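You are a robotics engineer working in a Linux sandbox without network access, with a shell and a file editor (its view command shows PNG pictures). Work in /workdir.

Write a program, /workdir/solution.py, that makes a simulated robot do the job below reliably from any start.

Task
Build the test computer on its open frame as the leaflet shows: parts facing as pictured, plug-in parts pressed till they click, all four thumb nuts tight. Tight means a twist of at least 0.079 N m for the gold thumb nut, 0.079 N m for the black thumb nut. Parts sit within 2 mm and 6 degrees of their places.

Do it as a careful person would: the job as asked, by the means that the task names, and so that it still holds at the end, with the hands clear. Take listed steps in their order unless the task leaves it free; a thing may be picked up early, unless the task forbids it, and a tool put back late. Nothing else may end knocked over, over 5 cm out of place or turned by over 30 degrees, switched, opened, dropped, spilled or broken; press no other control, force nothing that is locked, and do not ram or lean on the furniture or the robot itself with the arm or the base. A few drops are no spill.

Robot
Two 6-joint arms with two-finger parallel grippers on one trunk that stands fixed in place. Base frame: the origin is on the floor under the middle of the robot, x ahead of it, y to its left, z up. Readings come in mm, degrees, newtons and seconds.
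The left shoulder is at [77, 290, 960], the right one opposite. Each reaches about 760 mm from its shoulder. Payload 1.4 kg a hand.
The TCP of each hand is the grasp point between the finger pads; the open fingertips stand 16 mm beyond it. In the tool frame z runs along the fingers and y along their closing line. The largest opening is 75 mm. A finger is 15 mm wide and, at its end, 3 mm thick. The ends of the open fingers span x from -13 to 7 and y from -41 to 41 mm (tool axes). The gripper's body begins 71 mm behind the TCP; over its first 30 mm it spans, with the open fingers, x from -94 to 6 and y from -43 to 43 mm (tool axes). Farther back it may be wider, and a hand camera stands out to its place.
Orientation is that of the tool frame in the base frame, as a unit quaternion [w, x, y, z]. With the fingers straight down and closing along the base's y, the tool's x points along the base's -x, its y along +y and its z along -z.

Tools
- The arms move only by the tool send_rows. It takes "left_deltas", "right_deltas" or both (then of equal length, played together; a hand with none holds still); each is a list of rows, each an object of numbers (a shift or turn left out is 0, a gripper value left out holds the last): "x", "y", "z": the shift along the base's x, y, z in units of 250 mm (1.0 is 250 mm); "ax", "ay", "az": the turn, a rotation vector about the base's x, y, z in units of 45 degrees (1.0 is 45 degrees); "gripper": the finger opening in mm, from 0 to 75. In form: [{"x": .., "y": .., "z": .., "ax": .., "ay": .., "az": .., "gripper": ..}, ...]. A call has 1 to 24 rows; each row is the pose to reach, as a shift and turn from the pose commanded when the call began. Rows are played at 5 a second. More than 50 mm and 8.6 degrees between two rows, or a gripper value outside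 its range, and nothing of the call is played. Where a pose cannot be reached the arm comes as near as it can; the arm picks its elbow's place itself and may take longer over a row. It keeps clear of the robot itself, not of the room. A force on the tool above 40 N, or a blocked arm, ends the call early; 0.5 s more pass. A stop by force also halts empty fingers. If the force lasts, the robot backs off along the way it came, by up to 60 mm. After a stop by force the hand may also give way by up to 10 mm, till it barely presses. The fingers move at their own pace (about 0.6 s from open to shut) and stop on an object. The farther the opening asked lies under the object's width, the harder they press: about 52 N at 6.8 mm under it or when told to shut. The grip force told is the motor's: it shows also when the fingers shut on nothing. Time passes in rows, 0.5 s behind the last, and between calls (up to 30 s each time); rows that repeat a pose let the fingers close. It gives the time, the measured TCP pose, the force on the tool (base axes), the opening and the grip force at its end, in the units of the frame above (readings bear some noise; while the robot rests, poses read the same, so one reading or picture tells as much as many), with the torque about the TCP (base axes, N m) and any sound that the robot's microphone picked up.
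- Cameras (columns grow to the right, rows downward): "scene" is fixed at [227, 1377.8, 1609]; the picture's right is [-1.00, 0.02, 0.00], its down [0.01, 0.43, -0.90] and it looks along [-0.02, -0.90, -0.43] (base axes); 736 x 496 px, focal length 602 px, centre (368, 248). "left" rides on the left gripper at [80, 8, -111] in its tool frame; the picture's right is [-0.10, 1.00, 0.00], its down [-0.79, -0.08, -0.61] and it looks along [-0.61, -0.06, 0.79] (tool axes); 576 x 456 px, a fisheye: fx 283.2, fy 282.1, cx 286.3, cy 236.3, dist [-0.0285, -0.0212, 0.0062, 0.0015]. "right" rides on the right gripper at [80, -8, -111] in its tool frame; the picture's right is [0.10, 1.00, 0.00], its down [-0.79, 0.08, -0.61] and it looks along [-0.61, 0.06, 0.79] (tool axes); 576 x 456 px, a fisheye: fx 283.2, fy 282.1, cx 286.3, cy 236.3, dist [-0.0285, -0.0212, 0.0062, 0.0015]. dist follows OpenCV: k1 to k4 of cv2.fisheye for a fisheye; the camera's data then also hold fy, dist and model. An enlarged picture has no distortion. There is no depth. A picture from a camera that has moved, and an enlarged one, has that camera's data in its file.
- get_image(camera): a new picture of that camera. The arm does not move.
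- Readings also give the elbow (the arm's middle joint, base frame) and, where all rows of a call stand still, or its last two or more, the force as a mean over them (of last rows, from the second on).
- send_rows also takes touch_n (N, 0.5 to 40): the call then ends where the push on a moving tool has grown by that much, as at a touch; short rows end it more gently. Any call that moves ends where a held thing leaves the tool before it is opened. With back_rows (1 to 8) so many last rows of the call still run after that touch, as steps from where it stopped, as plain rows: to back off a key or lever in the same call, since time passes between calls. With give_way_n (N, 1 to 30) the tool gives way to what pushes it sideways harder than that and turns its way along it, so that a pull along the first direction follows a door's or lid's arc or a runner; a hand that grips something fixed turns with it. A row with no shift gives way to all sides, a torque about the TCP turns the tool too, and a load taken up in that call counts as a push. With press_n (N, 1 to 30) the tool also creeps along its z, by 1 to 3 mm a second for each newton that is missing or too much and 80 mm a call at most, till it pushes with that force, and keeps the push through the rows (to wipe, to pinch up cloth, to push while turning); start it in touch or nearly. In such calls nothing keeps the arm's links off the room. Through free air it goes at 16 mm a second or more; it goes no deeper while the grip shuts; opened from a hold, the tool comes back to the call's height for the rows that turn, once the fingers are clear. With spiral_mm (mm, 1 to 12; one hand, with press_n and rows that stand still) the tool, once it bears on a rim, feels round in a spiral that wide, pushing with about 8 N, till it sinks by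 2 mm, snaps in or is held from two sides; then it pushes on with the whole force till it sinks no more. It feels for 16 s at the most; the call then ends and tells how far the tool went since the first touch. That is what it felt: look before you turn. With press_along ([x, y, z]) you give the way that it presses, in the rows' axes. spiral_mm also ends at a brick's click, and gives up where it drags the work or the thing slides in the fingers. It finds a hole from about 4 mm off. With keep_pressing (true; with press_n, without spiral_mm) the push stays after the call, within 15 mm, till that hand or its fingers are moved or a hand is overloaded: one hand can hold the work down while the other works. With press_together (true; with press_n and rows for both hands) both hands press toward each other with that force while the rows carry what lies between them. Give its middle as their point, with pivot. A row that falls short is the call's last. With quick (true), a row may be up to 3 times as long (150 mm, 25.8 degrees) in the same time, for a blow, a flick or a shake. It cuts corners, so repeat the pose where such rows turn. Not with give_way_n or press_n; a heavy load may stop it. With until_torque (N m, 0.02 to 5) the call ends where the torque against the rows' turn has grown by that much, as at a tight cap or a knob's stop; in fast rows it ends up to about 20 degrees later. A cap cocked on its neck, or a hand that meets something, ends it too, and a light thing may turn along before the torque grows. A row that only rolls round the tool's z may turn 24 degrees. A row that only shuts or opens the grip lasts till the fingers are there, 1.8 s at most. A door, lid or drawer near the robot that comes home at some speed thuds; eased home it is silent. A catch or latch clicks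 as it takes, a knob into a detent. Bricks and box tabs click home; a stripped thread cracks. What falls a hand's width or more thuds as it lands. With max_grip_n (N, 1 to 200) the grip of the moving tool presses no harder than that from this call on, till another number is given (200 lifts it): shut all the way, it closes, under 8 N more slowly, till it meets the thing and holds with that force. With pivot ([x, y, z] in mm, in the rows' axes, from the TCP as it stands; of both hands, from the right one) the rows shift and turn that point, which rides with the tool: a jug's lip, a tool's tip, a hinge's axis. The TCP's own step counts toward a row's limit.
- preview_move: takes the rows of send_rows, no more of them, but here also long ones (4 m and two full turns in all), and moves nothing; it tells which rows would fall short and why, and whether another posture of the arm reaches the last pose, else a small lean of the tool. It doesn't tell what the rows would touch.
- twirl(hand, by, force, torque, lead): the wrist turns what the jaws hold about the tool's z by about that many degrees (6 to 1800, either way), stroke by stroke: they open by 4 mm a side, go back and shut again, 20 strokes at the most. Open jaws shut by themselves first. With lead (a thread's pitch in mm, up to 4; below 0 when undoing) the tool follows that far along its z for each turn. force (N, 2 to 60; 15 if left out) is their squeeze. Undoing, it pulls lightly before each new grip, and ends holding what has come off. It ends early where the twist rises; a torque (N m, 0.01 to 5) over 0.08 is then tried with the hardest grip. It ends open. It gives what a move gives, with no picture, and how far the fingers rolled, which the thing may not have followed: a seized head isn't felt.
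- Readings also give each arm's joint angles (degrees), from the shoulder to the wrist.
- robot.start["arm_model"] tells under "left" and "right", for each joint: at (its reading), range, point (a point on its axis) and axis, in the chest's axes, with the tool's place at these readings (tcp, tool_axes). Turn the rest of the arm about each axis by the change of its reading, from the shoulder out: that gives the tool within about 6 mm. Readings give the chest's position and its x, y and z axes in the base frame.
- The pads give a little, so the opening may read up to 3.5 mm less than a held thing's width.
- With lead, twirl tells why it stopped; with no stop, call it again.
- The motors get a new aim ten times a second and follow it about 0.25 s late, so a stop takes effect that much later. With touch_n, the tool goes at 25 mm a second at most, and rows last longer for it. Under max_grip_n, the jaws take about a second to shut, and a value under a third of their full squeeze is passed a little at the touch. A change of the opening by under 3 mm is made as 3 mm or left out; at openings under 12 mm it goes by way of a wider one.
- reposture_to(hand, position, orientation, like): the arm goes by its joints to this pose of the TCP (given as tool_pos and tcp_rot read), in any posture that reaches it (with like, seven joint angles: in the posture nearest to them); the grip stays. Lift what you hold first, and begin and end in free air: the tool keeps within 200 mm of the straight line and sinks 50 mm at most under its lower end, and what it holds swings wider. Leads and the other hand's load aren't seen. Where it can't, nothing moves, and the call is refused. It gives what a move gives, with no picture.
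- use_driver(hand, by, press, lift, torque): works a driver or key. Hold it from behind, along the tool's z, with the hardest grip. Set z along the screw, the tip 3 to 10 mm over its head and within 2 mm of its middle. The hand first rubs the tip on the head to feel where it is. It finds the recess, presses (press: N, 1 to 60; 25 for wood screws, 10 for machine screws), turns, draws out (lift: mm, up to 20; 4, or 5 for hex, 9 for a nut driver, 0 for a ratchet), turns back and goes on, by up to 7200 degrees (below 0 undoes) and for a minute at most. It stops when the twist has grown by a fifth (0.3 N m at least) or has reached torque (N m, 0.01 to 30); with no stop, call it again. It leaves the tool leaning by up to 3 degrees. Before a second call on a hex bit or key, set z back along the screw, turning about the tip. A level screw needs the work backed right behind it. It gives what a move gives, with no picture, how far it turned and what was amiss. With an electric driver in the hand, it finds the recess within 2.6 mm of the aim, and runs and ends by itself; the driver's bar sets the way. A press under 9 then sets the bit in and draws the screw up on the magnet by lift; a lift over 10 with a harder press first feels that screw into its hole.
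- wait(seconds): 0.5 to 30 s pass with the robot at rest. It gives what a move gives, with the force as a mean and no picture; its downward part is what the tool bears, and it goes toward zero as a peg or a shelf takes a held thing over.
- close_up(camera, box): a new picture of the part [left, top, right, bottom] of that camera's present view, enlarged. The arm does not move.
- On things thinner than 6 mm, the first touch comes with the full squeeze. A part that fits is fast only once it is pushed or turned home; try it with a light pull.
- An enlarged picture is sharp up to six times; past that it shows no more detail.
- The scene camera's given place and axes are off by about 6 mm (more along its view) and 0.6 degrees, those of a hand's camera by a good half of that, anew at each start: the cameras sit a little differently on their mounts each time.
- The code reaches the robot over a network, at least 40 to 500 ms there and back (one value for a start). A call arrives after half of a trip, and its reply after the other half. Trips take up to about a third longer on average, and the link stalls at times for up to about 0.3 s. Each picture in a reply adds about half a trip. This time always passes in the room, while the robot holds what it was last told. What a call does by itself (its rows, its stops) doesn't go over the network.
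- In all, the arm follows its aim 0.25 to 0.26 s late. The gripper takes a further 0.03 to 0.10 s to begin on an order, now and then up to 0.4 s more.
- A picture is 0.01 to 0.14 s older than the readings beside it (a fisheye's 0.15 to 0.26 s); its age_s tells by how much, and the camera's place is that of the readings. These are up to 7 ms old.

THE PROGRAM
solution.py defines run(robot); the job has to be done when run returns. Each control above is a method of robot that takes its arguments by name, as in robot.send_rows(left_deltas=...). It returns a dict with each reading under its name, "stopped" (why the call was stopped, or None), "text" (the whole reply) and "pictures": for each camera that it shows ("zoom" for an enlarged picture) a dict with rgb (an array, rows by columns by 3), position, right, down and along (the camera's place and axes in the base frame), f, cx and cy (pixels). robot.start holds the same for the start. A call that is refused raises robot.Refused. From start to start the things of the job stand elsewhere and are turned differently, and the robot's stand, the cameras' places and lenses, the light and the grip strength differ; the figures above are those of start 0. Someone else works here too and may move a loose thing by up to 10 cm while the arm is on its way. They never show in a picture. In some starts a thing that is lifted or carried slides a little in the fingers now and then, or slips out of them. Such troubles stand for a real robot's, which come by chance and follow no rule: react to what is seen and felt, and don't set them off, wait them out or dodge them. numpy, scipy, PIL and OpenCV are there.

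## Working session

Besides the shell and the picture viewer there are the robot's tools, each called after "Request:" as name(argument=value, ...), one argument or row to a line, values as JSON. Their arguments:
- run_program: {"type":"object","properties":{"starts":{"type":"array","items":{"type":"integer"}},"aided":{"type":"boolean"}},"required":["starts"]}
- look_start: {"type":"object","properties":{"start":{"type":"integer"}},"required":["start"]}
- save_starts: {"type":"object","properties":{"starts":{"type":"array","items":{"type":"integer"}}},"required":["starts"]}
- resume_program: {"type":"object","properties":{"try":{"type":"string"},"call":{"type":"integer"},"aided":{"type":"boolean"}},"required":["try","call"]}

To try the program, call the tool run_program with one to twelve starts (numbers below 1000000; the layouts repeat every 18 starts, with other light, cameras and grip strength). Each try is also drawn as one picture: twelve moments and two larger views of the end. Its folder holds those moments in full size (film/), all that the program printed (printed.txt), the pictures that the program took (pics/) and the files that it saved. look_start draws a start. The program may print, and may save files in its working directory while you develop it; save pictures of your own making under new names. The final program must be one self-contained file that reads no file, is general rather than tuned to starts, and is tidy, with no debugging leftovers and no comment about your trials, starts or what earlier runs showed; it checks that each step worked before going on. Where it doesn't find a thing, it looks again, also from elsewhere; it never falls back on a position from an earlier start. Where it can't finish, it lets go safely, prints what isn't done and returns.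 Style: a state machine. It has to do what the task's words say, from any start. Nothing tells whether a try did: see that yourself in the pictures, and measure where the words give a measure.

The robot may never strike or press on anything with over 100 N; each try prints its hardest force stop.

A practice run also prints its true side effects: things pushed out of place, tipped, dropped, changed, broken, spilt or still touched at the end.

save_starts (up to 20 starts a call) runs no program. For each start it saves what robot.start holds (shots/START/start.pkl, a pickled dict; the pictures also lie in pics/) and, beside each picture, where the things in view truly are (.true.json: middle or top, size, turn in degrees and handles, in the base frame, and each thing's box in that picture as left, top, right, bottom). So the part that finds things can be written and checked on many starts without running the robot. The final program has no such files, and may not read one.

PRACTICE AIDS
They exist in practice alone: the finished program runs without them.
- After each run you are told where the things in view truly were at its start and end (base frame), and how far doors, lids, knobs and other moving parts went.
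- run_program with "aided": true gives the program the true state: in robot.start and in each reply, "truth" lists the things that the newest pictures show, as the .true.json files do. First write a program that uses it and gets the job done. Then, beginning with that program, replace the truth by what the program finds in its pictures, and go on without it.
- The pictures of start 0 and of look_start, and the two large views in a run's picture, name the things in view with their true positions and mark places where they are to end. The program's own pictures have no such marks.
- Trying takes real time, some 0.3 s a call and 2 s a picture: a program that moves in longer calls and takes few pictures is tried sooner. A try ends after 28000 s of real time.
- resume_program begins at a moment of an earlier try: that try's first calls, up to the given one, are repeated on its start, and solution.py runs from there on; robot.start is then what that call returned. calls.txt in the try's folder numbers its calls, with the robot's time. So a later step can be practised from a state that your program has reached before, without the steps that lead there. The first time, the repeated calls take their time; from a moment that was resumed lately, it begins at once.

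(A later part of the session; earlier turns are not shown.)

```bash
cd /workdir && cat src/d_models.py src/d_parts.py
```

```text
# -------------------------------------------------------------------- models
# A part's axes are those of the finished computer: x away from the viewer of the leaflet, y to the left, z up.

FINGER = (74, 77, 76)
TIP = 16.0
FINGER_LEVELS = ((TIP, -5.9, 0.1, 2.8), (-11.3, -29.7, 0.9, 7.6), (-52.0, -65.4, 3.5, 24.5))


def hand_body():
    """Gripper body, wrist and camera in the tool frame."""
    return [box((-94, 7), (-43, 43), (-86, -62), None, sharp=False),
            rod(-44, 0, 60, (-200, -86), None, sides=8, sharp=False),
            box((-20, 75), (-12, 12), (-150, -125), None, sharp=False),
            box((-18, 18), (-20, 20), (-25, -1), None, pose((80, 0, -111), ry(-37)), sharp=False)]


@functools.lru_cache(maxsize=64)
def hand_shape(opening):
    solids = hand_body()
    for side in (1, -1):
        rings = [oblong((back, 6.6), (side * (opening / 2 + inner), side * (opening / 2 + outer)), z)
                 for z, back, inner, outer in FINGER_LEVELS]
        solids += [Solid(rings[0], rings[1], FINGER), Solid(rings[1], rings[2], FINGER),
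                   box((-94, 7), sorted((side * (opening / 2 + 3), side * (opening / 2 + 25))), (-66, -52), None,
                       sharp=False)]
    return Shape(solids)


GREEN, SILVER, WHITE, BLACK = (50, 88, 62), (166, 170, 168), (172, 172, 158), (34, 35, 35)
BLUE, RED, GREY, PITCH = (52, 92, 150), (142, 54, 49), (58, 60, 60), (18, 18, 18)
BRASS, COPPER, SNOW, TRAY = (140, 118, 58), (176, 111, 68), (212, 215, 205), (139, 140, 128)
GOLD, CONTACTS = (150, 125, 55), (148, 130, 66)
BEVEL = (1.2, 1.2)
CPU_AT, STUD_SPREAD, HOLE_SPREAD = (16.0, -12.0), 42.0, 78.0


def threaded_stud(x, y, zs, colour, width, start):
    """A hexagonal spacer with a pointed thread on it. zs: foot, shoulder and tip."""
    return [rod(x, y, width, zs[:2], colour, sides=6, start=start),
            rod(x, y, 4.1, (zs[1], zs[2] - 1.4), SILVER, sides=10),
            rod(x, y, (4.1, 2.0), (zs[2] - 1.4, zs[2]), SILVER, sides=10)]


def board_model():
    """Origin: the middle of the top face."""
    x, y = CPU_AT
    solids = [box((-85, 85), (-85, 85), (-1.6, 0), GREEN), box((61.5, 85.4), (-59.7, 44.2), (0, 28.2), SILVER),
              box(span(x, 41), span(y, 41), (0, 2.9), WHITE), box(span(x, 32.8), span(y, 32.8), (0, 3), (105, 94, 62)),
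              prism([(x - 20.6, y + 20.6), (x - 13.4, y + 20.6), (x - 20.6, y + 13.4)], (0, 5.1), (150, 58, 50)),
              *well(-13, 53, (26.5, 26.5), (0, 4.8), 3, BLACK, BEVEL), box(span(-13, 25), span(53, 25), (0, 1), GREY),
              *well(16, 76, (91.8, 8.3), (0, 10.3), 3, BLUE, BEVEL), box(span(16, 90), span(76, 6), (0, 1), BLUE),
              *well(-4, -76, (56.8, 14.8), (0, 10.9), 3.1, WHITE, BEVEL), box(span(-4, 55), span(-76, 12), (0, 1), WHITE)]
    solids += [box(span(53.1, 7.3), span(-44 + 11 * k, 7.3), (0, 4.2), GREY) for k in range(7)]
    solids += [rod(36 + 9 * k, 55, 6.4, (0, 7.9), SILVER, sides=10) for k in range(3)]
    for slot in (-44, -63):
        solids += well(slot, 0, (8.3, 139.7), (0, 6.9), 3, BLACK, BEVEL)
        solids.append(box(span(slot, 6), span(0, 138), (0, 1), PITCH))
    for side in (1, -1):
        solids += threaded_stud(x, y + side * STUD_SPREAD, (0, 5.9, 19.6), (110, 112, 110), 8.6, 0)
        solids.append(wall(span(x, 46.8), span(y + side * 21.9, 3), (0, 5.5), WHITE, (0, -side), BEVEL))
        for end in (1, -1):
            solids += [wall(span(x + end * 21.9, 3), span(y + side * 17.2, 12.4), (0, 5.5), WHITE, (-end, 0), BEVEL),
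                       rod(end * HOLE_SPREAD, side * HOLE_SPREAD, 9.5, (0, 0.05), SILVER),
                       rod(end * HOLE_SPREAD, side * HOLE_SPREAD, 4.6, (0, 0.08), (85, 88, 85))]
    return Shape(solids)


def processor_model():
    def cut(half, corner):
        return [(half, half), (corner - half, half), (-half, half - corner), (-half, -half), (half, -half)]

    stripe = [(-16.6, 5.7), (-5.7, 16.6), (-9.4, 16.6), (-16.6, 9.4)]
    return Shape([prism(cut(20, 7), (0, 1.6), GREEN), prism(cut(18.5, 7.3), (1.6, 4.7), SILVER),
                  prism(stripe, (4.7, 4.75), (165, 60, 54))])


def contact_frame_model():
    solids = well(0, 0, (54, 54), (0, 7), 8, RED, BEVEL)
    for side in (1, -1):
        solids += [box((-9, 9), span(side * 38.5, 25), (0, 7), RED),
                   rod(0, side * STUD_SPREAD, 4.7, (6.9, 7.03), (50, 22, 20))]
    return Shape(solids)


PLATE_TOP, BOARD_ON_FRAME = 10.6, (0.0, 20.0, 22.2)
STUDS = [(x, BOARD_ON_FRAME[1] + y) for x in (-HOLE_SPREAD, HOLE_SPREAD) for y in (-HOLE_SPREAD, HOLE_SPREAD)]


def frame_model():
    """Origin: on the bench under the middle of the plate."""
    arc = np.radians(np.linspace(0, 90, 4))
    arc = 8 * np.c_[np.cos(arc), np.sin(arc)]
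    outline = np.vstack([arc @ rz(90 * k)[:2, :2].T + np.multiply(corner, (92, 112))
                         for k, corner in enumerate(((1, 1), (-1, 1), (-1, -1), (1, -1)))])
    z = PLATE_TOP
    solids = [prism(outline, (4.6, z), (60, 61, 61)), box((-88, 88), (-108, 108), (0, 4.6), None, sharp=False),
              *well(35, -101, (76.8, 13.9), (z, z + 22), 3, (170, 94, 44), BEVEL),
              box(span(35, 75), span(-101, 12), (z, z + 1), (80, 46, 28)),
              *well(-62, -99, (22.7, 22.7), (z, z + 5.2), 3, WHITE, BEVEL)]
    for x, y in STUDS:
        solids += threaded_stud(x, y, (z, z + 10, z + 19.3), BRASS, 9.8, 30)
    return Shape(solids)


def nut_model(colour):
    return Shape([rod(0, 0, 13.55, (0, 13.55), colour), rod(0, 0, (13.55, 10.1), (13.55, 14.85), colour),
                  rod(0, 0, 4.5, (-0.02, 1), PITCH, sides=10)])


def heat_sink_model():
    pins = [box(span(4.5 * i, 2.1), span(4.5 * j, 2.1), (4.8, 17.9), (42, 70, 115))
            for i in range(-2, 3) for j in range(-2, 3)]
    return Shape([box((-10, 10), (-10, 10), (0, 4.8), (26, 44, 76)), *pins])


def button_model():
    foot, body = (-7.2, 7.2), (-8, 8)
    return Shape([Solid(oblong(foot, foot, 0), oblong(body, body, 0.8), BLACK), box(body, body, (0.8, 17.1), BLACK),
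                  rod(0, 0, 12.5, (17.1, 21.1), (46, 108, 60))])


def memory_model():
    section = [(-3.4, 7), (3.4, 7), (3.4, 31.7), (2.3, 32.8), (-2.3, 32.8), (-3.4, 31.7)]
    return Shape([Solid(*(level(section, y)[:, [0, 2, 1]] for y in (-66.3, 66.3)), (94, 72, 140)),
                  box((-0.8, 0.8), (-66.5, 66.5), (0, 7), CONTACTS), box((-3.6, 3.6), (34.2, 64.5), (27.8, 32.9), SNOW),
                  box((-3.5, 3.5), (10.1, 51.4), (12.2, 26.6), SNOW)])


def power_model():
    cans = [rod(-18.1 - 8.2 * k, 1.9, 7.3, (4.6, 22.6), SILVER, pose(axes=ry(90)), sides=10) for k in range(3)]
    return Shape([box((-25, 25), (-4, 4), (0, 11), WHITE), box((-24, 24), (-3.8, -2), (11, 38.4), (175, 148, 50)),
                  box((-22, 0), (-2, 4.1), (13.5, 36.5), GREY), *cans])


def drive_model():
    return Shape([box((-35, 35), (-3.5, 3.5), (0, 8), BLACK), box((-35, 35), (-3.5, 3.5), (8, 100), (70, 126, 130)),
                  box((-35.3, -20.1), (-3.8, 3.8), (94.3, 100.1), SNOW),
                  box((-28.2, 28.2), (-3.55, 0), (31.5, 79.6), SNOW),
                  box((-28.2, 28.2), (-3.55, 0), (79.6, 92), (225, 125, 45))])


def card_model():
    return Shape([box((-72, 70.2), (-0.8, 0.8), (9.3, 68), (128, 60, 62)), box((-42.5, 42.5), (-0.8, 0.8), (0, 9.3), CONTACTS),
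                  box((-66, 43.5), (0.8, 15.9), (16.2, 66), BLACK), box((70.2, 71.2), (-1.8, 17), (9.6, 77.4), SILVER),
                  box((57, 70.2), (0.8, 12.1), (24, 52.6), (42, 74, 125))])


CRADLE_AT = (-34.0, 0.0, 28.0)


def cooler_model():
    x = CRADLE_AT[0]
    solids = [box((-18.5, 18.5), (-18.5, 18.5), (0, 13), COPPER),
              box((-17.9, 17.9), (-39.9, 39.9), (35.5, 103.8), (140, 142, 143)),
              box((-17.9, 17.9), (-39.9, 39.9), (103.8, 105.8), GREY),
              *well(x, 0, (31.8, 86.6), (26, 46), 3, BLACK, BEVEL), box(span(x, 31.8), (-43.3, 43.3), (26, 28), BLACK)]
    for side in (1, -1):
        solids += [rod(11 * k, side * 26, 6.6, (105.8, 107.9), COPPER, sides=8, start=22.5) for k in (-1, 0, 1)]
        solids.append(box((-14, 14), sorted((side * 9, side * 29)), (13, 35.5), None, sharp=False))
    return Shape(solids)


def fan_model():
    """Origin: the fan's middle. The grille with the bright hub faces -x."""
    solids = [box((-12.5, 12.5), (-40, 40), (-40, 40), (46, 48, 48))]
    for side, hub in ((-1, SILVER), (1, (46, 48, 48))):
        face = pose((12.5 * side, 0, 0), ry(90 * side))
        solids += [rod(0, 0, 75, (0, 0.02), None, face, sharp=False), rod(0, 0, 27.6, (0, 0.5), hub, face, sharp=side < 0)]
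        solids += [rod(i * 35.4, j * 35.4, 6, (0, 0.05), SILVER, face, sides=10) for i in (1, -1) for j in (1, -1)]
    return Shape(solids)


def board_tray_model():
    """Origin: on the bench under the middle of the mainboard."""
    return Shape([box((-192.9, 73), (-104, 104), (0, 4), TRAY), box((-65, 65), (-65, 65), (4, 19.5), None, sharp=False),
                  box(span(-150, 22), span(60, 22), (4, 16), TRAY),
                  *(box(span(-150, 24), span(-35 + side * 28.3, 15.5), (4, 16), TRAY) for side in (1, -1))])


HOLDERS = {"near memory": (-115.2, 30, 8.3, 140, 12), "far memory": (-72.3, 30, 8.3, 140, 12),
           "power": (-93.2, -87.2, 57.3, 15, 13.2), "drive": (32, -33, 77, 14.3, 24.4),
           "card": (52, -97.3, 92, 8.3, 12.3), "fan": (-11.2, 60, 32, 87, 15.8), "cooler": (102, 60, 44, 44, 14.7)}


def rack_model():
    """The tray with the upright holders. Origin: on the bench under its middle."""
    solids = [box((-141, 141), (-119.7, 119.7), (0, 4), TRAY)]
    for x, y, length, width, height in HOLDERS.values():
        solids += well(x, y, (length, width), (4, height), 3, TRAY, BEVEL)
    return Shape(solids)


MAT, BENCH_TOP = (110, 138, 152), 740.0
BENCH_X, BENCH_Y, RACK_AT = (-240.0, 560.0), (-780.0, 175.0), (-51.9, -535.0, 0.0)


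def mat_model():
    """The mat, the leaflet's stand and a keep-out block over other people's things."""
    leaflet = pose((284, -221, 0), rz(-5))
    return Shape([Solid(oblong((-122, 95), (-205, 205), 0), oblong((60, 95), (-205, 205), 270), None, leaflet, sharp=False),
                  box(BENCH_X, (-1600, BENCH_Y[1]), (-30, 0), MAT, sharp=False),
                  box(BENCH_X, (-1600, BENCH_Y[0]), (0, 7), None, sharp=False),
                  box(BENCH_X, (-1600, BENCH_Y[0] - 100), (0, 90), None, sharp=False)])


def trays():
    return [(board_tray_model(), pose()), (rack_model(), pose(RACK_AT))]


# --------------------------------------------------------------------- kinds

class Pinch:
    """Two opposite faces for the fingers: their middle, the direction across them and their measures."""

    def __init__(self, middle, across, width, length, height, bites=(7.0, 13.0, 22.0), up=UP):
        self.middle, self.across, self.width = np.array(middle, float), np.array(across, float), width
        self.face = np.array([np.cross(up, across), up], float)
        self.size, self.bites = np.array([length, height], float), bites


class Kind:
    """A sort of thing: its shape, its telling colour, its weight in newtons and how often it repeats round z."""

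    def __init__(self, shape, mark, weight, pinches=(), repeats=1, centre=None, rests=None):
        self.shape, self.mark, self.weight = shape, np.array(mark, float), weight
        self.pinches, self.repeats = pinches, repeats
        self.centre = shape.middle if centre is None else np.array(centre, float)
        self.rests = rests or self.find_rests()
        marked = [solid for solid in shape.solids if np.abs(solid.colour - self.mark).max() < 25]
        areas = np.array([ConvexHull(solid.corners).area for solid in marked])
        self.mark_at = marked[areas.argmax()].corners.mean(0) if areas.max() > 0.4 * areas.sum() else shape.middle
        self.patch = min(areas.sum() / 4, 1.5 * shape.radius ** 2)

    def skin(self):
        """Points on its outside, for checking that it is carried clear."""
        hull = ConvexHull(self.shape.corners)
        sides = self.shape.corners[np.vstack([hull.simplices[:, :2], hull.simplices[:, 1:], hull.simplices[:, ::2]])]
        points = np.vstack([self.shape.corners[hull.vertices], points_along(sides, 6.0)[0]])
        return points[spaced(points, range(len(points)), 9.0, 400)]

    def stands(self):
        """The poses in which it may be left. A small thing may also be left leaning, to fall onto its foot."""
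        turns = [pose(axes=rz(360 * k / self.repeats)) for k in range(self.repeats * (self.repeats <= 4))]
        stands = [rest @ each for rest in self.rests for each in ([pose()] if rest[2, 2] > 0.99 else turns) if rest[2, 2] > -0.9]
        leaning = [pose(axes=turn(21.0 * rz(angle)[:, 0])) for angle in range(0, 360, 90) if self.shape.radius < 20]
        return stands, [raised(frame, -apply(frame, self.shape.corners)[:, 2].min()) for frame in leaning]

    def find_rests(self):
        """The poses in which it lies firmly on a level top, upright ones first."""
        hull = ConvexHull(self.shape.corners)
        rests, seen = [], []
        for plane in sorted(hull.equations, key=lambda plane: plane[2]):
            down = plane[:3]
            key = np.r_[down[2], math.hypot(*down[:2]) * np.exp(1j * self.repeats * math.atan2(down[1], down[0]))]
            if any(np.abs(key - other).max() < 0.1 for other in seen):
                continue
            hinge = np.cross(down, -UP) if abs(down[2]) < 0.9999 else np.array([1.0, 0.0, 0.0])
            rest = pose(axes=turn(unit(hinge) * math.degrees(math.acos(np.clip(-down[2], -1, 1)))))
            centre, corners = apply(rest, self.centre), apply(rest, self.shape.corners)
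            floor = corners[:, 2].min()
            foot = cv2.convexHull(corners[corners[:, 2] < floor + 0.1, :2].astype(np.float32))
            if cv2.pointPolygonTest(foot, tuple(centre[:2]), True) > 0.09 * (centre[2] - floor):
                seen.append(key)
                rests.append(shifted(rest, (-centre[0], -centre[1], -floor)))
        return rests


ALONG_X, ALONG_Y = (1, 0, 0), (0, 1, 0)


def square_pinches(width, zs):
    return [Pinch((0, 0, sum(zs) / 2), across, width, width, zs[1] - zs[0]) for across in (ALONG_X, ALONG_Y)]


def nut_kind(colour):
    pinches = [Pinch((0, 0, 6.8), rz(angle)[:, 0], 13.5, 13.5, 13.5, (7.0, 10.0)) for angle in range(0, 180, 15)]
    return Kind(nut_model(colour), colour, 0.1, pinches, 16)


def catalogue():
    spacers = [Pinch((x, y, PLATE_TOP + 5), rz(angle)[:, 0], 8.5, 9, 10, (7.5,)) for x, y in STUDS for angle in (0, 60, 120)]
    cooler = [Pinch((0, 0, 70.6), ALONG_X, 35.8, 79.8, 70.3), Pinch((0, 0, 6.5), ALONG_Y, 37, 37, 13),
              *(Pinch((x, side * 41.8, 39), ALONG_Y, 3, 26, 14, (10.0, 12.0)) for x in (-28, -30, -32) for side in (1, -1))]
    return {
        "frame": Kind(frame_model(), (60, 61, 61), 24.0, spacers),
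        "mainboard": Kind(board_model(), GREEN, 3.4, [Pinch((-53.5, 0, 3.5), ALONG_X, 27.3, 50, 7, (6.0,))], centre=(15, 0, 5)),
        "gold nut": nut_kind(GOLD),
        "black nut": nut_kind(BLACK),
        "processor": Kind(processor_model(), SILVER, 0.3, [Pinch((0, 0, 2.3), ALONG_X, 40, 26, 4.7, (4.2,))]),
        "contact frame": Kind(contact_frame_model(), RED, 0.3, [Pinch((0, 0, 3.5), ALONG_X, 54, 50, 7, (6.0, 8.0))], 2),
        "heat sink": Kind(heat_sink_model(), (34, 57, 96), 0.1, square_pinches(20, (0, 17.9)), 4, (0, 0, 7)),
        "power module": Kind(power_model(), (175, 148, 50), 0.3, [Pinch((-8, 0.2, 24), ALONG_Y, 8.1, 30, 25),
                                                                  Pinch((0, 0, 5.5), ALONG_X, 50, 8, 11, (6.5,))]),
        "memory": Kind(memory_model(), (94, 72, 140), 0.3, [Pinch((0, 0, 20), ALONG_X, 7, 129, 24),
                                                            Pinch((0, 0, 16.4), UP, 32.8, 50, 6.8, (5.8,), ALONG_X)]),
        "cooler": Kind(cooler_model(), COPPER, 2.5, cooler, centre=(-3, 0, 52)),
        "fan": Kind(fan_model(), (46, 48, 48), 0.8, [Pinch((0, 0, 0), ALONG_X, 25, 80, 80)],
                    rests=[pose((0, 0, 40)), *(pose((0, 0, 12.5), ry(angle)) for angle in (90, -90))]),
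        "button": Kind(button_model(), BLACK, 0.1, square_pinches(16, (0.8, 17.1)), 4),
        "drive": Kind(drive_model(), (70, 126, 130), 0.6, [Pinch((0, 0, 50), ALONG_Y, 7, 70, 100),
                                                           Pinch((0, 0, 40), ALONG_X, 70, 7, 50, (6.0,))]),
        "card": Kind(card_model(), (128, 60, 62), 1.5, [Pinch((-11, 7.5, 41), ALONG_Y, 16.7, 109, 50),
                                                        Pinch((-11, 8.3, 41.1), UP, 49.8, 50, 15, (11.0,), ALONG_Y),
                                                        Pinch((0, 0, 34), UP, 68, 50, 3.4, (6.2,), ALONG_Y)]),
    }
```

```bash
cd /workdir && cat src/h_plan.py
```

```text
# ------------------------------------------------------------------ clearance

def sheet(corners, step):
    """Points spread over a quadrilateral."""
    a, b, c, d = np.array(corners, float)
    rows = np.linspace(0, 1, math.ceil(max(norm(d - a), norm(c - b)) / step) + 1)
    ends = [(a + share * (d - a), b + share * (c - b)) for share in rows]
    return np.vstack([np.linspace(first, last, math.ceil(norm(last - first) / step) + 1) for first, last in ends])


def skin(solid, step):
    """Points spread over the sides of a solid."""
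    under, over = np.split(solid.corners, 2)
    sides = [(under[k - 1], under[k], over[k], over[k - 1]) for k in range(len(under))]
    points = np.vstack([sheet(side, step) for side in sides + ([under, over] if len(under) == 4 else [])])
    return points[spaced(points, range(len(points)), step / 2, len(points))]


class Glove:
    """Points on a shut hand, with the way each moves as it opens and the extra margin that it needs."""

    def __init__(self):
        groups = []
        for side in (1, -1):
            for k, (first, second) in enumerate(zip(FINGER_LEVELS, FINGER_LEVELS[1:])):
                for face in (2, 3):
                    corners = [(x, side * ring[face], ring[0]) for ring, xs in ((first, (first[1], 6.6)), (second, (6.6, second[1])))
                               for x in xs]
                    groups.append((sheet(corners, 5.0 + 5 * k), side, k * (face - 2)))
            groups.append((sheet([(x, side * 25, z) for x, z in ((-94, -52), (7, -52), (7, -66), (-94, -66))], 14), side, 2))
        groups += [(skin(solid, 20.0), 0, 3) for solid in hand_body()]
        self.points = np.vstack([points for points, _, _ in groups])
        self.sides = np.concatenate([np.full(len(points), side) for points, side, _ in groups])
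        self.extras = np.concatenate([np.full(len(points), extra) for points, _, extra in groups])
        self.few = np.unique(np.r_[ConvexHull(self.points + np.outer(self.sides, (0, 15, 0))).vertices])
        self.basis = np.c_[self.points, np.ones(len(self.points)), self.sides / 2].T.astype(np.float32)

    def at(self, tools, openings, chosen=slice(None)):
        frames = np.concatenate([tools[:, :3], tools[:, :3, 1:2] * openings[:, None, None]], 2, dtype=np.float32)
        basis = self.basis[:, chosen]
        return (frames.reshape(-1, 5) @ basis).reshape(len(tools), 3, basis.shape[1]).swapaxes(1, 2)


GLOVE = Glove()


class Relief:
    """The heights of a scene on a millimetre grid, widened by growing margins."""

    CORNER, SIZE = np.array([150, -750]), np.array([850, 1500])
    WIDER, HIGHER = (1, 3, 5, 8, 12, 17), np.array([0.6, 1.0, 1.2, 4.0, 8.0, 12.0])
    GAPS = np.array([2.7, 4.7, 6.7])

    def __init__(self, things, base=None):
        self.plain = np.full(self.SIZE, BENCH_TOP - 200, np.float32) if base is None else base.plain.copy()
        for shape, frame in things:
            for solid in shape.solids:
                self.stamp(solid, frame)

    def maps(self):
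        maps, heights = [], self.plain
        for step in range(1, self.WIDER[-1] + 1):
            heights = cv2.dilate(heights, cv2.getStructuringElement(cv2.MORPH_RECT if step % 2 else cv2.MORPH_CROSS, (3, 3)))
            if step in self.WIDER:
                maps.append(heights + np.float32(self.HIGHER[len(maps)]))
        return np.stack(maps)

    def stamp(self, solid, frame):
        corners = apply(frame, solid.corners)[:, :2] - self.CORNER
        low, high = (np.clip(limit, 0, self.SIZE).astype(int) for limit in (corners.min(0), corners.max(0) + 2))
        normals = solid.normals @ frame[:3, :3].T
        offsets = solid.offsets + normals @ frame[:3, 3] + 0.5 * np.hypot(normals[:, 0], normals[:, 1])
        x, y = (np.arange(a, b) + corner for a, b, corner in zip(low, high, self.CORNER))
        rise = np.where(np.abs(normals[:, 2]) < 1e-5, 1e-5, normals[:, 2])
        bounds = (offsets - np.multiply.outer(x, normals[:, 0])[:, None] - np.multiply.outer(y, normals[:, 1])) / rise
        top, bottom = bounds[..., rise > 0].min(-1), bounds[..., rise < 0].max(-1)
        patch = self.plain[low[0]:high[0], low[1]:high[1]]
        np.maximum(patch, np.where(top >= bottom, top, -np.inf), out=patch)

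    def cells(self, points):
        x, y = (np.clip(points[..., k] + float(0.5 - self.CORNER[k]), 0, float(self.SIZE[k] - 1)).astype(np.int32) for k in (0, 1))
        return x * int(self.SIZE[1]) + y

    def spaces(self, low, high):
        """For each cell, the distance to the nearest one whose height over the bench lies outside a range."""
        inside = (self.plain > BENCH_TOP + low) & (self.plain < BENCH_TOP + high)
        return cv2.distanceTransform(inside.astype(np.uint8), cv2.DIST_L2, 5)

    def heights(self, points):
        return self.plain.take(self.cells(points))

    def clear(self, points, margins):
        layers = np.minimum(margins, len(self.WIDER) - 1).astype(np.int32) * self.plain.size
        return (points[..., 2] >= self.maps.take(self.cells(points) + layers)).all(-1)

    def room(self, tools, widths):
        """For each hand pose, the widest of the finger gaps that is clear from above; -1 for none."""
        room, left = np.full(len(tools), -1), np.arange(len(tools))
        for grade, finger_gap in enumerate(self.GAPS):
            for chosen in (GLOVE.few, slice(None)):
                fits = [self.clear(GLOVE.at(tools[part], np.minimum(widths[part] + 2 * finger_gap, 75), chosen),
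                                   GLOVE.extras[chosen] + grade) for part in np.array_split(left, len(left) // 300 + 1)]
                left = left[np.concatenate(fits)]
            room[left] = grade
        return room


# --------------------------------------------------------------------- grasps

class Grasps:
    """Tool poses in a thing's own frame, with the widths that the fingers meet and a cost for each."""

    def __init__(self, frames, widths, costs):
        self.frames, self.widths, self.costs = np.array(frames), np.array(widths, float), np.array(costs, float)

    def some(self, chosen):
        return Grasps(self.frames[chosen], self.widths[chosen], self.costs[chosen])


def grasps_at(pinch, kind):
    """Frame, width and cost of the ways to put the pads on two faces."""
    face, half = pinch.face, pinch.size / 2
    pad = np.array([(x, z) for z in np.arange(0.5, 27, 1.0) for x in np.arange(6.1, -5.9 - 0.87 * z, -1.0)])
    anchors = [np.zeros(2)] + [sign * half * axis * 0.7 for axis in np.eye(2)[half > 26] for sign in (1, -1)]
    for anchor, angle in itertools.product(anchors, np.radians(np.arange(0, 360, 15))):
        way = np.array([math.sin(angle), -math.cos(angle)])
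        behind = (half + np.sign(way) * anchor) / (np.abs(way) + 1e-9)
        entry = int(behind[1] <= behind[0])
        for bite, flip in itertools.product(pinch.bites, (1, -1)):
            axes = np.c_[np.cross(flip * pinch.across, way @ face), flip * pinch.across, way @ face]
            tip = anchor + way * ((bite - 6.3 * abs(way[1 - entry])) / abs(way[entry]) - behind[entry])
            touching = tip + np.outer(pad[:, 0], face @ axes[:, 0]) - np.outer(pad[:, 1], way)
            touching = touching[(np.abs(touching) <= half).all(1)]
            if bite < pinch.size[entry] + 3 and len(touching) >= 30:
                arm = norm(face @ (kind.centre - pinch.middle) - touching.mean(0))
                cost = (36 + 0.12 * arm * min(kind.weight, 4.0) + 0.25 * arm) / math.sqrt(min(len(touching), 300)) - 2.0
                yield pose(pinch.middle + (tip - TIP * way) @ face, axes), pinch.width, cost


@functools.lru_cache(maxsize=None)
def grasps_of(kind):
    """The grasps that the hand can slip over the thing along its fingers."""
    grasps = Grasps(*zip(*(grasp for pinch in kind.pinches for grasp in grasps_at(pinch, kind))))
    good = np.ones(len(grasps.frames), bool)
    for back in (0, 12, 26, 45):
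        points = GLOVE.at(grasps.frames @ pose((0, 0, -back)), grasps.widths + 2 * Relief.GAPS[0])
        near = ((points > kind.shape.low - 8) & (points < kind.shape.high + 8)).all(-1) & good[:, None]
        owner, spot = np.nonzero(near)
        for part in np.array_split(np.arange(len(owner)), len(owner) // 5000 + 1):
            touch = kind.shape.distance(points[owner[part], spot[part]]) < 0.4 + 2.0 * GLOVE.extras[spot[part]]
            good[owner[part][touch]] = False
    return grasps.some(good)


def hands_apart(first, second):
    """Whether two hands keep clear of each other, for all pairs out of two sets of grasps."""
    grid, corner, step = hand_field()
    result = np.zeros((len(first.frames), len(second.frames)), bool)
    points = GLOVE.at(second.frames, second.widths + 14, slice(None, None, 3))
    for k, (frame, width) in enumerate(zip(first.frames, first.widths)):
        local = apply(inverse(frame), points)
        local[..., 1] = np.abs(local[..., 1]) - (width / 2 + 7) * (local[..., 2] > -66)
        cells = np.clip(np.rint((local - corner) / step), 0, np.array(grid.shape) - 1).astype(int)
        result[k] = (grid[tuple(np.moveaxis(cells, -1, 0))] > 7.0 + 3.0 * GLOVE.extras[::3]).all(1)
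    return result


@functools.lru_cache(maxsize=None)
def hand_field():
    """Distances from a shut hand on a grid."""
    corner, step = np.array([-140.0, -60.0, -240.0]), 4.0
    cells = np.stack(np.meshgrid(np.arange(72), np.arange(40), np.arange(76), indexing="ij"), -1)
    shape = hand_shape(0.0)
    return np.array([shape.distance(corner + step * layer.reshape(-1, 3)) for layer in cells]).reshape(72, 40, 76), corner, step


# ---------------------------------------------------------------------- routes

SHALLOWER = np.array([0.0, 1.5, 3.0])


class Move:
    """What to do next with a thing: the arm, its grasp, the thing's pose and the opening to come or go with."""

    def __init__(self, action, arm, grasp, width, place, opening, cost, shift=None):
        self.action, self.arm, self.grasp, self.width = action, arm, grasp, width
        self.place, self.opening, self.cost, self.shift = place, opening, cost, shift


class Planner:
    """Finds the cheapest way to bring a thing to a goal, regrasping it on the bench or in the air where needed."""

    REGRASP, HANDOVER = 12.0, 10.0

    def __init__(self, scene):
        self.scene, self.arms = scene, scene.arms

    def bare(self):
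        return Relief([(self.scene.bench.shape, self.scene.bench.pose)])

    def relief(self, *without, extra=()):
        things = [(thing.shape, thing.pose) for thing in self.scene.placed() if thing.hand is None and thing not in without]
        return Relief([*things, *extra], self.bare)

    def reach_costs(self, arm, tools):
        """How awkward tool poses are for an arm; infinite where it can't take them."""
        q = arm.calibration.roughly(tools)
        room = leeway(q)
        wrist = tools[..., :3, 3] - tools[..., :3, :3] @ WRIST_TO_TCP
        camera = placed(tools, np.array([[95.0, 0.0, -120.0]]))[..., 0, :]
        good = (room > 1.0) & (np.minimum(wrist[..., 0], camera[..., 0]) > 170)
        return np.where(good, 16.0 / (np.maximum(room, 0) + 2.0) + (np.maximum(60.0 - q[..., 2], 0) / 14) ** 2, np.inf)

    def standing_costs(self, grasps, places, relief, upright=1.0, care=1.0):
        """Cost and finger room for each place, arm and grasp, for a thing that is taken or left from above."""
        tools = places[:, None] @ grasps.frames
        costs = np.full((len(places), 2, len(grasps.frames)), np.inf)
        where = np.nonzero(tools[..., 2, 2] < -0.4)
        tools = tools[where]
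        above = tools.copy()
        above[:, 2, 3] += 25.0
        reach = np.array([np.where(arm.calibration.leeway(above) > -2, self.reach_costs(arm, tools), np.inf) for arm in self.arms])
        room = np.full(len(tools), -1)
        useful = np.isfinite(reach).any(0)
        room[useful] = relief.room(tools[useful], grasps.widths[where[1]][useful])
        tilt = np.degrees(np.arccos(-np.maximum(tools[:, 2, 2], -1)))
        costs[where[0], :, where[1]] = (care * reach + np.array([2.5, 0.8, 0.0, np.inf])[room] + upright * (tilt / 35) ** 2
                                        + (upright - 1) * (tilt / 35) ** 4).T
        rooms = np.zeros((len(places), len(grasps.frames)), int)
        rooms[where] = room
        return costs, rooms

    def free_spots(self, relief, radius, count, banned=None):
        """Bare places on the mat and the trays with room for a thing, near the arms and spread out."""
        heights = relief.plain if banned is None else np.maximum(relief.plain, banned.plain)
        space = sum(cv2.distanceTransform((np.abs(heights - floor) < 1.0).astype(np.uint8), cv2.DIST_L2, 5)[::10, ::10]
                    for floor in (BENCH_TOP, BENCH_TOP + 4.0))
        inland = relief.spaces(-1.0, np.inf)[::10, ::10]
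        cells = np.argwhere((space > radius + 12) & (inland > radius + 45))
        points = np.c_[cells * 10 + Relief.CORNER, heights[::10, ::10][tuple(cells.T)]]
        distance = np.min([np.linalg.norm(points[:, :2] - arm.chain.base[:2], axis=1) for arm in self.arms], axis=0)
        roominess = 3.0 * np.minimum(space - radius, 35) + np.minimum(inland - radius, 90)
        score = 1.5 * np.abs(distance - 380) - roominess[tuple(cells.T)] + 0.15 * np.abs(points[:, 1])
        return points[spaced(points, np.argsort(score), 60.0, count)]

    def bench_places(self, kind, relief, rests, banned=None):
        spots = self.free_spots(relief, 0.8 * kind.shape.radius, 8, banned)
        return np.array([pose(spot, rz(yaw)) @ rest for spot in spots for rest in rests for yaw in range(0, 360, 45)]).reshape(-1, 4, 4)

    def air_places(self, kind):
        count = 400
        random = np.random.default_rng(1)
        places = np.tile(np.eye(4), (count, 1, 1))
        places[:, :3, :3] = Rotation.random(count, random_state=1).as_matrix()
        middles = random.uniform((370, -50, 935), (470, 50, 965), (count, 3))
        places[:, :3, 3] = middles - places[:, :3, :3] @ kind.shape.middle
        return places

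    def air_costs(self, grasps, places):
        """Cost for each place, arm and grasp of holding a thing in the air with the hand on its own side."""
        tools = places[:, None] @ grasps.frames
        costs = np.full((len(places), 2, len(grasps.frames)), np.inf)
        for k, arm in enumerate(self.arms):
            where = np.nonzero((tools[..., 2, 2] < -0.15) & (arm.chain.mirror * tools[..., 1, 2] < -0.1))
            costs[where[0], k, where[1]] = self.reach_costs(arm, tools[where]) + 1.0 + tools[where][:, 2, 2] + np.where(
                arm.calibration.leeway(tools[where] @ pose((0, 0, -60))) > 3, 0, np.inf)
        return costs

    def plan(self, thing, goal, shunned=()):
        """The next move for a thing on the bench or in a hand, or None."""
        grasps, relief = grasps_of(thing.kind), self.relief()
        if thing.hand is None:
            start, rooms = self.standing_costs(grasps, thing.pose[None], relief)
            start = start[0] + grasps.costs + self.penalties(grasps, shunned)
        else:
            held = [inverse(thing.local) @ pose((0, 0, -back)) for back in SHALLOWER]
            grasps = Grasps([*held, *grasps.frames], [*[thing.width] * len(held), *grasps.widths], [*[np.inf] * len(held), *grasps.costs])
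            start = np.full((2, len(grasps.frames)), np.inf)
            start[self.arms.index(thing.hand), :len(held)] = SHALLOWER ** 2
        if not np.isfinite(start).any():
            return None
        stations = [("deliver", *goal.options(self, thing, grasps))]
        ahead = {"deliver": stations[0][2]}
        if (start + ahead["deliver"].min(0, initial=np.inf)).min() > start.min() + goal.good_enough:
            stations += self.detours(thing, grasps, start, ahead, shunned)
        totals = [ahead[action] + start for action, *_ in stations]
        choice = int(np.argmin([total.min(initial=np.inf) for total in totals]))
        if not np.isfinite(totals[choice]).any():
            return None
        action, places, _, leaving = stations[choice]
        place, side, index = np.unravel_index(totals[choice].argmin(), totals[choice].shape)
        cost, width = totals[choice].min(), grasps.widths[index]
        if thing.hand is None:
            return Move("pick", self.arms[side], grasps.frames[index], width, thing.pose, width + 2 * Relief.GAPS[rooms[0, index]], cost)
        if action == "hand_over":
            index = leaving[place, side, index]
            width = grasps.widths[index]
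            return Move(action, self.arms[1 - side], grasps.frames[index], width, places[place], width + 16, cost)
        return Move(action, self.arms[side], grasps.frames[index], width, places[place], width + 2 * Relief.GAPS[leaving[place, index]], cost)

    def penalties(self, grasps, shunned):
        """Makes grasps dearer that are like ones that have failed."""
        result = np.zeros((2, len(grasps.frames)))
        for arm, frame in shunned:
            near = np.linalg.norm(grasps.frames[:, :3, 3] - frame[:3, 3], axis=1) < 12
            result[self.arms.index(arm)] += 3.0 * (near & (np.einsum("kij,ij->k", grasps.frames[:, :3, :3], frame[:3, :3]) > 2.9))
        return result

    def detours(self, thing, grasps, start, ahead, shunned):
        """Adds the costs to the goal by way of the bench and of the other hand."""
        kind, relief = thing.kind, self.relief(thing)
        taking = grasps.costs + self.penalties(grasps, shunned)
        firm, leaning = kind.stands
        spots = self.bench_places(kind, relief, firm + leaning)
        standing, rooms = self.standing_costs(grasps, spots, relief)
        after = np.arange(len(spots)).reshape(-1, len(firm + leaning), 8)
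        after[:, len(firm):] = after[:, :1]
        meetings = self.air_places(kind)
        holding = self.air_costs(grasps, meetings) if kind.shape.radius > 25 else np.zeros((0, 2, len(grasps.frames)))
        partners = np.zeros(holding.shape, int)
        apart = hands_apart(grasps, grasps) if len(holding) else None
        value = ahead["deliver"].min(0, initial=np.inf)
        for _ in range(4):
            ahead["put_down"] = standing + (standing + taking + value).min((1, 2), keepdims=True)[after.ravel()] + self.REGRASP
            ahead["hand_over"] = np.full(holding.shape, np.inf)
            for place, side in itertools.product(range(len(holding)), (0, 1)):
                onward = holding[place, 1 - side] + taking[1 - side] + value[1 - side]
                givers, takers = np.flatnonzero(np.isfinite(holding[place, side])), np.flatnonzero(np.isfinite(onward))
                if len(givers) and len(takers):
                    pairs = np.where(apart[np.ix_(givers, takers)], onward[takers], np.inf)
                    ahead["hand_over"][place, side, givers] = holding[place, side, givers] + pairs.min(1) + self.HANDOVER
                    partners[place, side, givers] = takers[pairs.argmin(1)]
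            value = np.min([costs.min(0, initial=np.inf) for costs in ahead.values()], axis=0)
            if np.isfinite(start + value).any():
                break
        return [("put_down", spots, standing, rooms), ("hand_over", meetings, holding, partners)]

    def prod(self, thing):
        """The arm, the tool's pose on a standing part and the opening for pressing on its top."""
        size = np.ptp(thing.shape.corners, axis=0)
        along = np.eye(3)[int(size[1] >= size[0])]
        opening = 0.35 * size[:2].max() if size[:2].max() > 40 else 0.0
        heights = [150 - thing.shape.cast(np.array([x, y, 150.0]), -UP[None])[0][0] for x in (-3, 0, 3) for y in (-3, 0, 3)]
        frames = [pose(UP * max(heights), turn(along * pitch) @ np.c_[np.cross(flip * along, -UP), flip * along, -UP]) @ pose((0, 0, -TIP))
                  for pitch in range(-30, 31, 10) for flip in (1, -1)]
        lifted = Grasps([raised(frame, 5.0) for frame in frames], [opening] * len(frames), np.zeros(len(frames)))
        costs = self.standing_costs(lifted, thing.pose[None], self.relief(), 4.0)[0][0]
        if not np.isfinite(costs).any():
            raise Trouble(f"the top of the {thing.name} is out of reach")
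        side, index = np.unravel_index(costs.argmin(), costs.shape)
        return self.arms[side], frames[index], opening

    # ---- drawing the frame nearer

    def berth(self):
        """Where the frame is handiest: between the trays, near the bench's edge, toward the left arm."""
        bench, frame = self.scene.bench.pose, self.scene.computer.pose
        reach = np.abs((self.scene.computer.kind.shape.corners @ (bench[:3, :3].T @ frame[:3, :3]).T)).max(0)
        x = max(BENCH_X[0] + reach[0] + 6.0, apply(inverse(bench), (430, 0, 0))[0])
        right, left = RACK_AT[1] + 120 + reach[1], -104 - reach[1]
        return pose(apply(bench, (x, max(left - 18.0, (left + right) / 2), 0)), frame[:3, :3])

    def lane(self, berth, margin):
        """A block over the ground that the frame covers on its way."""
        corners = np.vstack([apply(frame, self.scene.computer.kind.shape.corners) for frame in (self.scene.computer.pose, berth)])
        corners = np.vstack([corners[:, :2] + margin * rz(angle)[:2, 0] for angle in range(0, 360, 45)])
        return Shape([prism(corners[ConvexHull(corners).vertices], (BENCH_TOP - 10, BENCH_TOP + 200), None, sharp=False)])

    def reserved(self):
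        """The strip beside the rack, if a flat fan is yet to be tipped up there."""
        strip = Shape([box((-130, 130), (-250, -100), (0, 100), None, pose(RACK_AT), sharp=False)])
        return [(strip, self.scene.bench.pose) for fan in self.scene.named("fan") if fan.local is not None and lean(fan.pose) > 60]

    def towed(self, frame, stud, shift):
        """The poses of the frame while it trails behind a stud that is drawn along."""
        frames = []
        for _ in range(6):
            point = apply(frame, (*stud, 0))
            arm = point - frame[:3, 3]
            frame = shifted(turned_about(frame, point, rz(math.degrees(np.cross(arm, shift / 6)[2] / (arm @ arm + 90.0 ** 2)))), shift / 6)
            frames.append(frame)
        return np.array(frames)

    def pull(self, berth):
        """The pull at a stud that brings the frame nearest to its berth, or None."""
        computer, relief = self.scene.computer, self.relief(self.scene.computer)
        rim = sheet([(-103, -123, 0), (103, -123, 0), (103, 123, 0), (-103, 123, 0)], 4.0)
        feet = oblong((-94, 94), (-112, 112), 0)
        grasps = grasps_of(computer.kind)
        standing, _ = self.standing_costs(grasps, computer.pose[None], self.relief())

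        def distance(frame):
            return np.dot(gap(frame, berth), (1.0, 1.3))

        pulls = []
        for stud, length, angle in itertools.product(STUDS, (20, 35, 50, 65), range(0, 360, 15)):
            shift = length * rz(angle)[:, 0]
            frames = self.towed(computer.pose, stud, shift)
            if (distance(frames[-1]) < distance(computer.pose) - 12 and relief.heights(placed(frames[1:], rim)).max() < BENCH_TOP + 1
                    and relief.heights(placed(frames, feet)).min() > BENCH_TOP - 1):
                own = np.linalg.norm(grasps.frames[:, :2, 3] - stud, axis=1) < 40
                ends = np.array([shifted(tool, shift) for tool in computer.pose @ grasps.frames])
                costs = standing[0] + grasps.costs + [np.where(own, self.reach_costs(arm, ends), np.inf) for arm in self.arms]
                side, k = np.unravel_index(costs.argmin(), costs.shape)
                cost = distance(frames[-1]) + costs.min()
                pulls.append(Move("draw", self.arms[side], grasps.frames[k], grasps.widths[k], frames[-1], 22.0, cost, shift))
        return min((move for move in pulls if np.isfinite(move.cost)), key=lambda move: move.cost, default=None)

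    # ---- ways through the air

    def lifted(self, arm, q, height, aside):
        """Joint positions on the way up to a height, as far as the joints allow, and out from beside the other hand."""
        tool = arm.calibration.tool(Posture(q, np.zeros(6)))
        near = gap(tool, self.arms[arm is self.arms[0]].tool)[0] < 220
        shift = np.array([0.0, near * aside * arm.chain.mirror, max(height - tool[2, 3], 0.0)])
        return [q] if norm(shift) < 2 else [q, *arm.line(tool, shifted(tool, shift))]

    def passes(self, arm, first, last, relief):
        """Whether the hand and its load get from one posture to another with room to spare."""
        count = math.ceil(np.abs(last - first).max() / 1.5) + 1
        tools = np.array([arm.calibration.tool(Posture(q, np.zeros(6))) for q in np.linspace(first, last, count + 1)])
        points = GLOVE.at(tools, np.full(len(tools), arm.opening))
        if arm.load is not None:
            points = np.concatenate([points, placed(tools @ arm.load.local, arm.load.kind.skin)], axis=1)
        if not relief.clear(points, np.full(points.shape[1], 5)).all():
            return False
        other = self.arms[arm is self.arms[0]]
        obstacles = [(hand_shape(75.0), other.tool)] + ([(other.load.shape, other.load.pose)] if other.load else [])
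        for shape, frame in obstacles:
            local = apply(inverse(frame), points[:, ::2].reshape(-1, 3))
            local = local[np.linalg.norm(local - shape.middle, axis=1) < shape.radius + 12]
            if len(local) and shape.distance(local).min() < 6.0:
                return False
        return True

    def way(self, arm, q):
        """Joint positions that lead to q: up, across and down."""
        relief = self.relief()
        for aside, height in itertools.product((0, 60, 130), BENCH_TOP + np.arange(40, 330, 35)):
            rise, fall = self.lifted(arm, arm.goal, height, aside), self.lifted(arm, q, height, aside)
            for between in ([], [arm.resting]):
                stops = [rise[-1], *between, fall[-1]]
                if (not between or height > BENCH_TOP + 220) and all(self.passes(arm, a, b, relief) for a, b in zip(stops, stops[1:])):
                    return rise[1:] + between + fall[::-1]
        raise Trouble(f"no free way for the {arm.side} arm")
```

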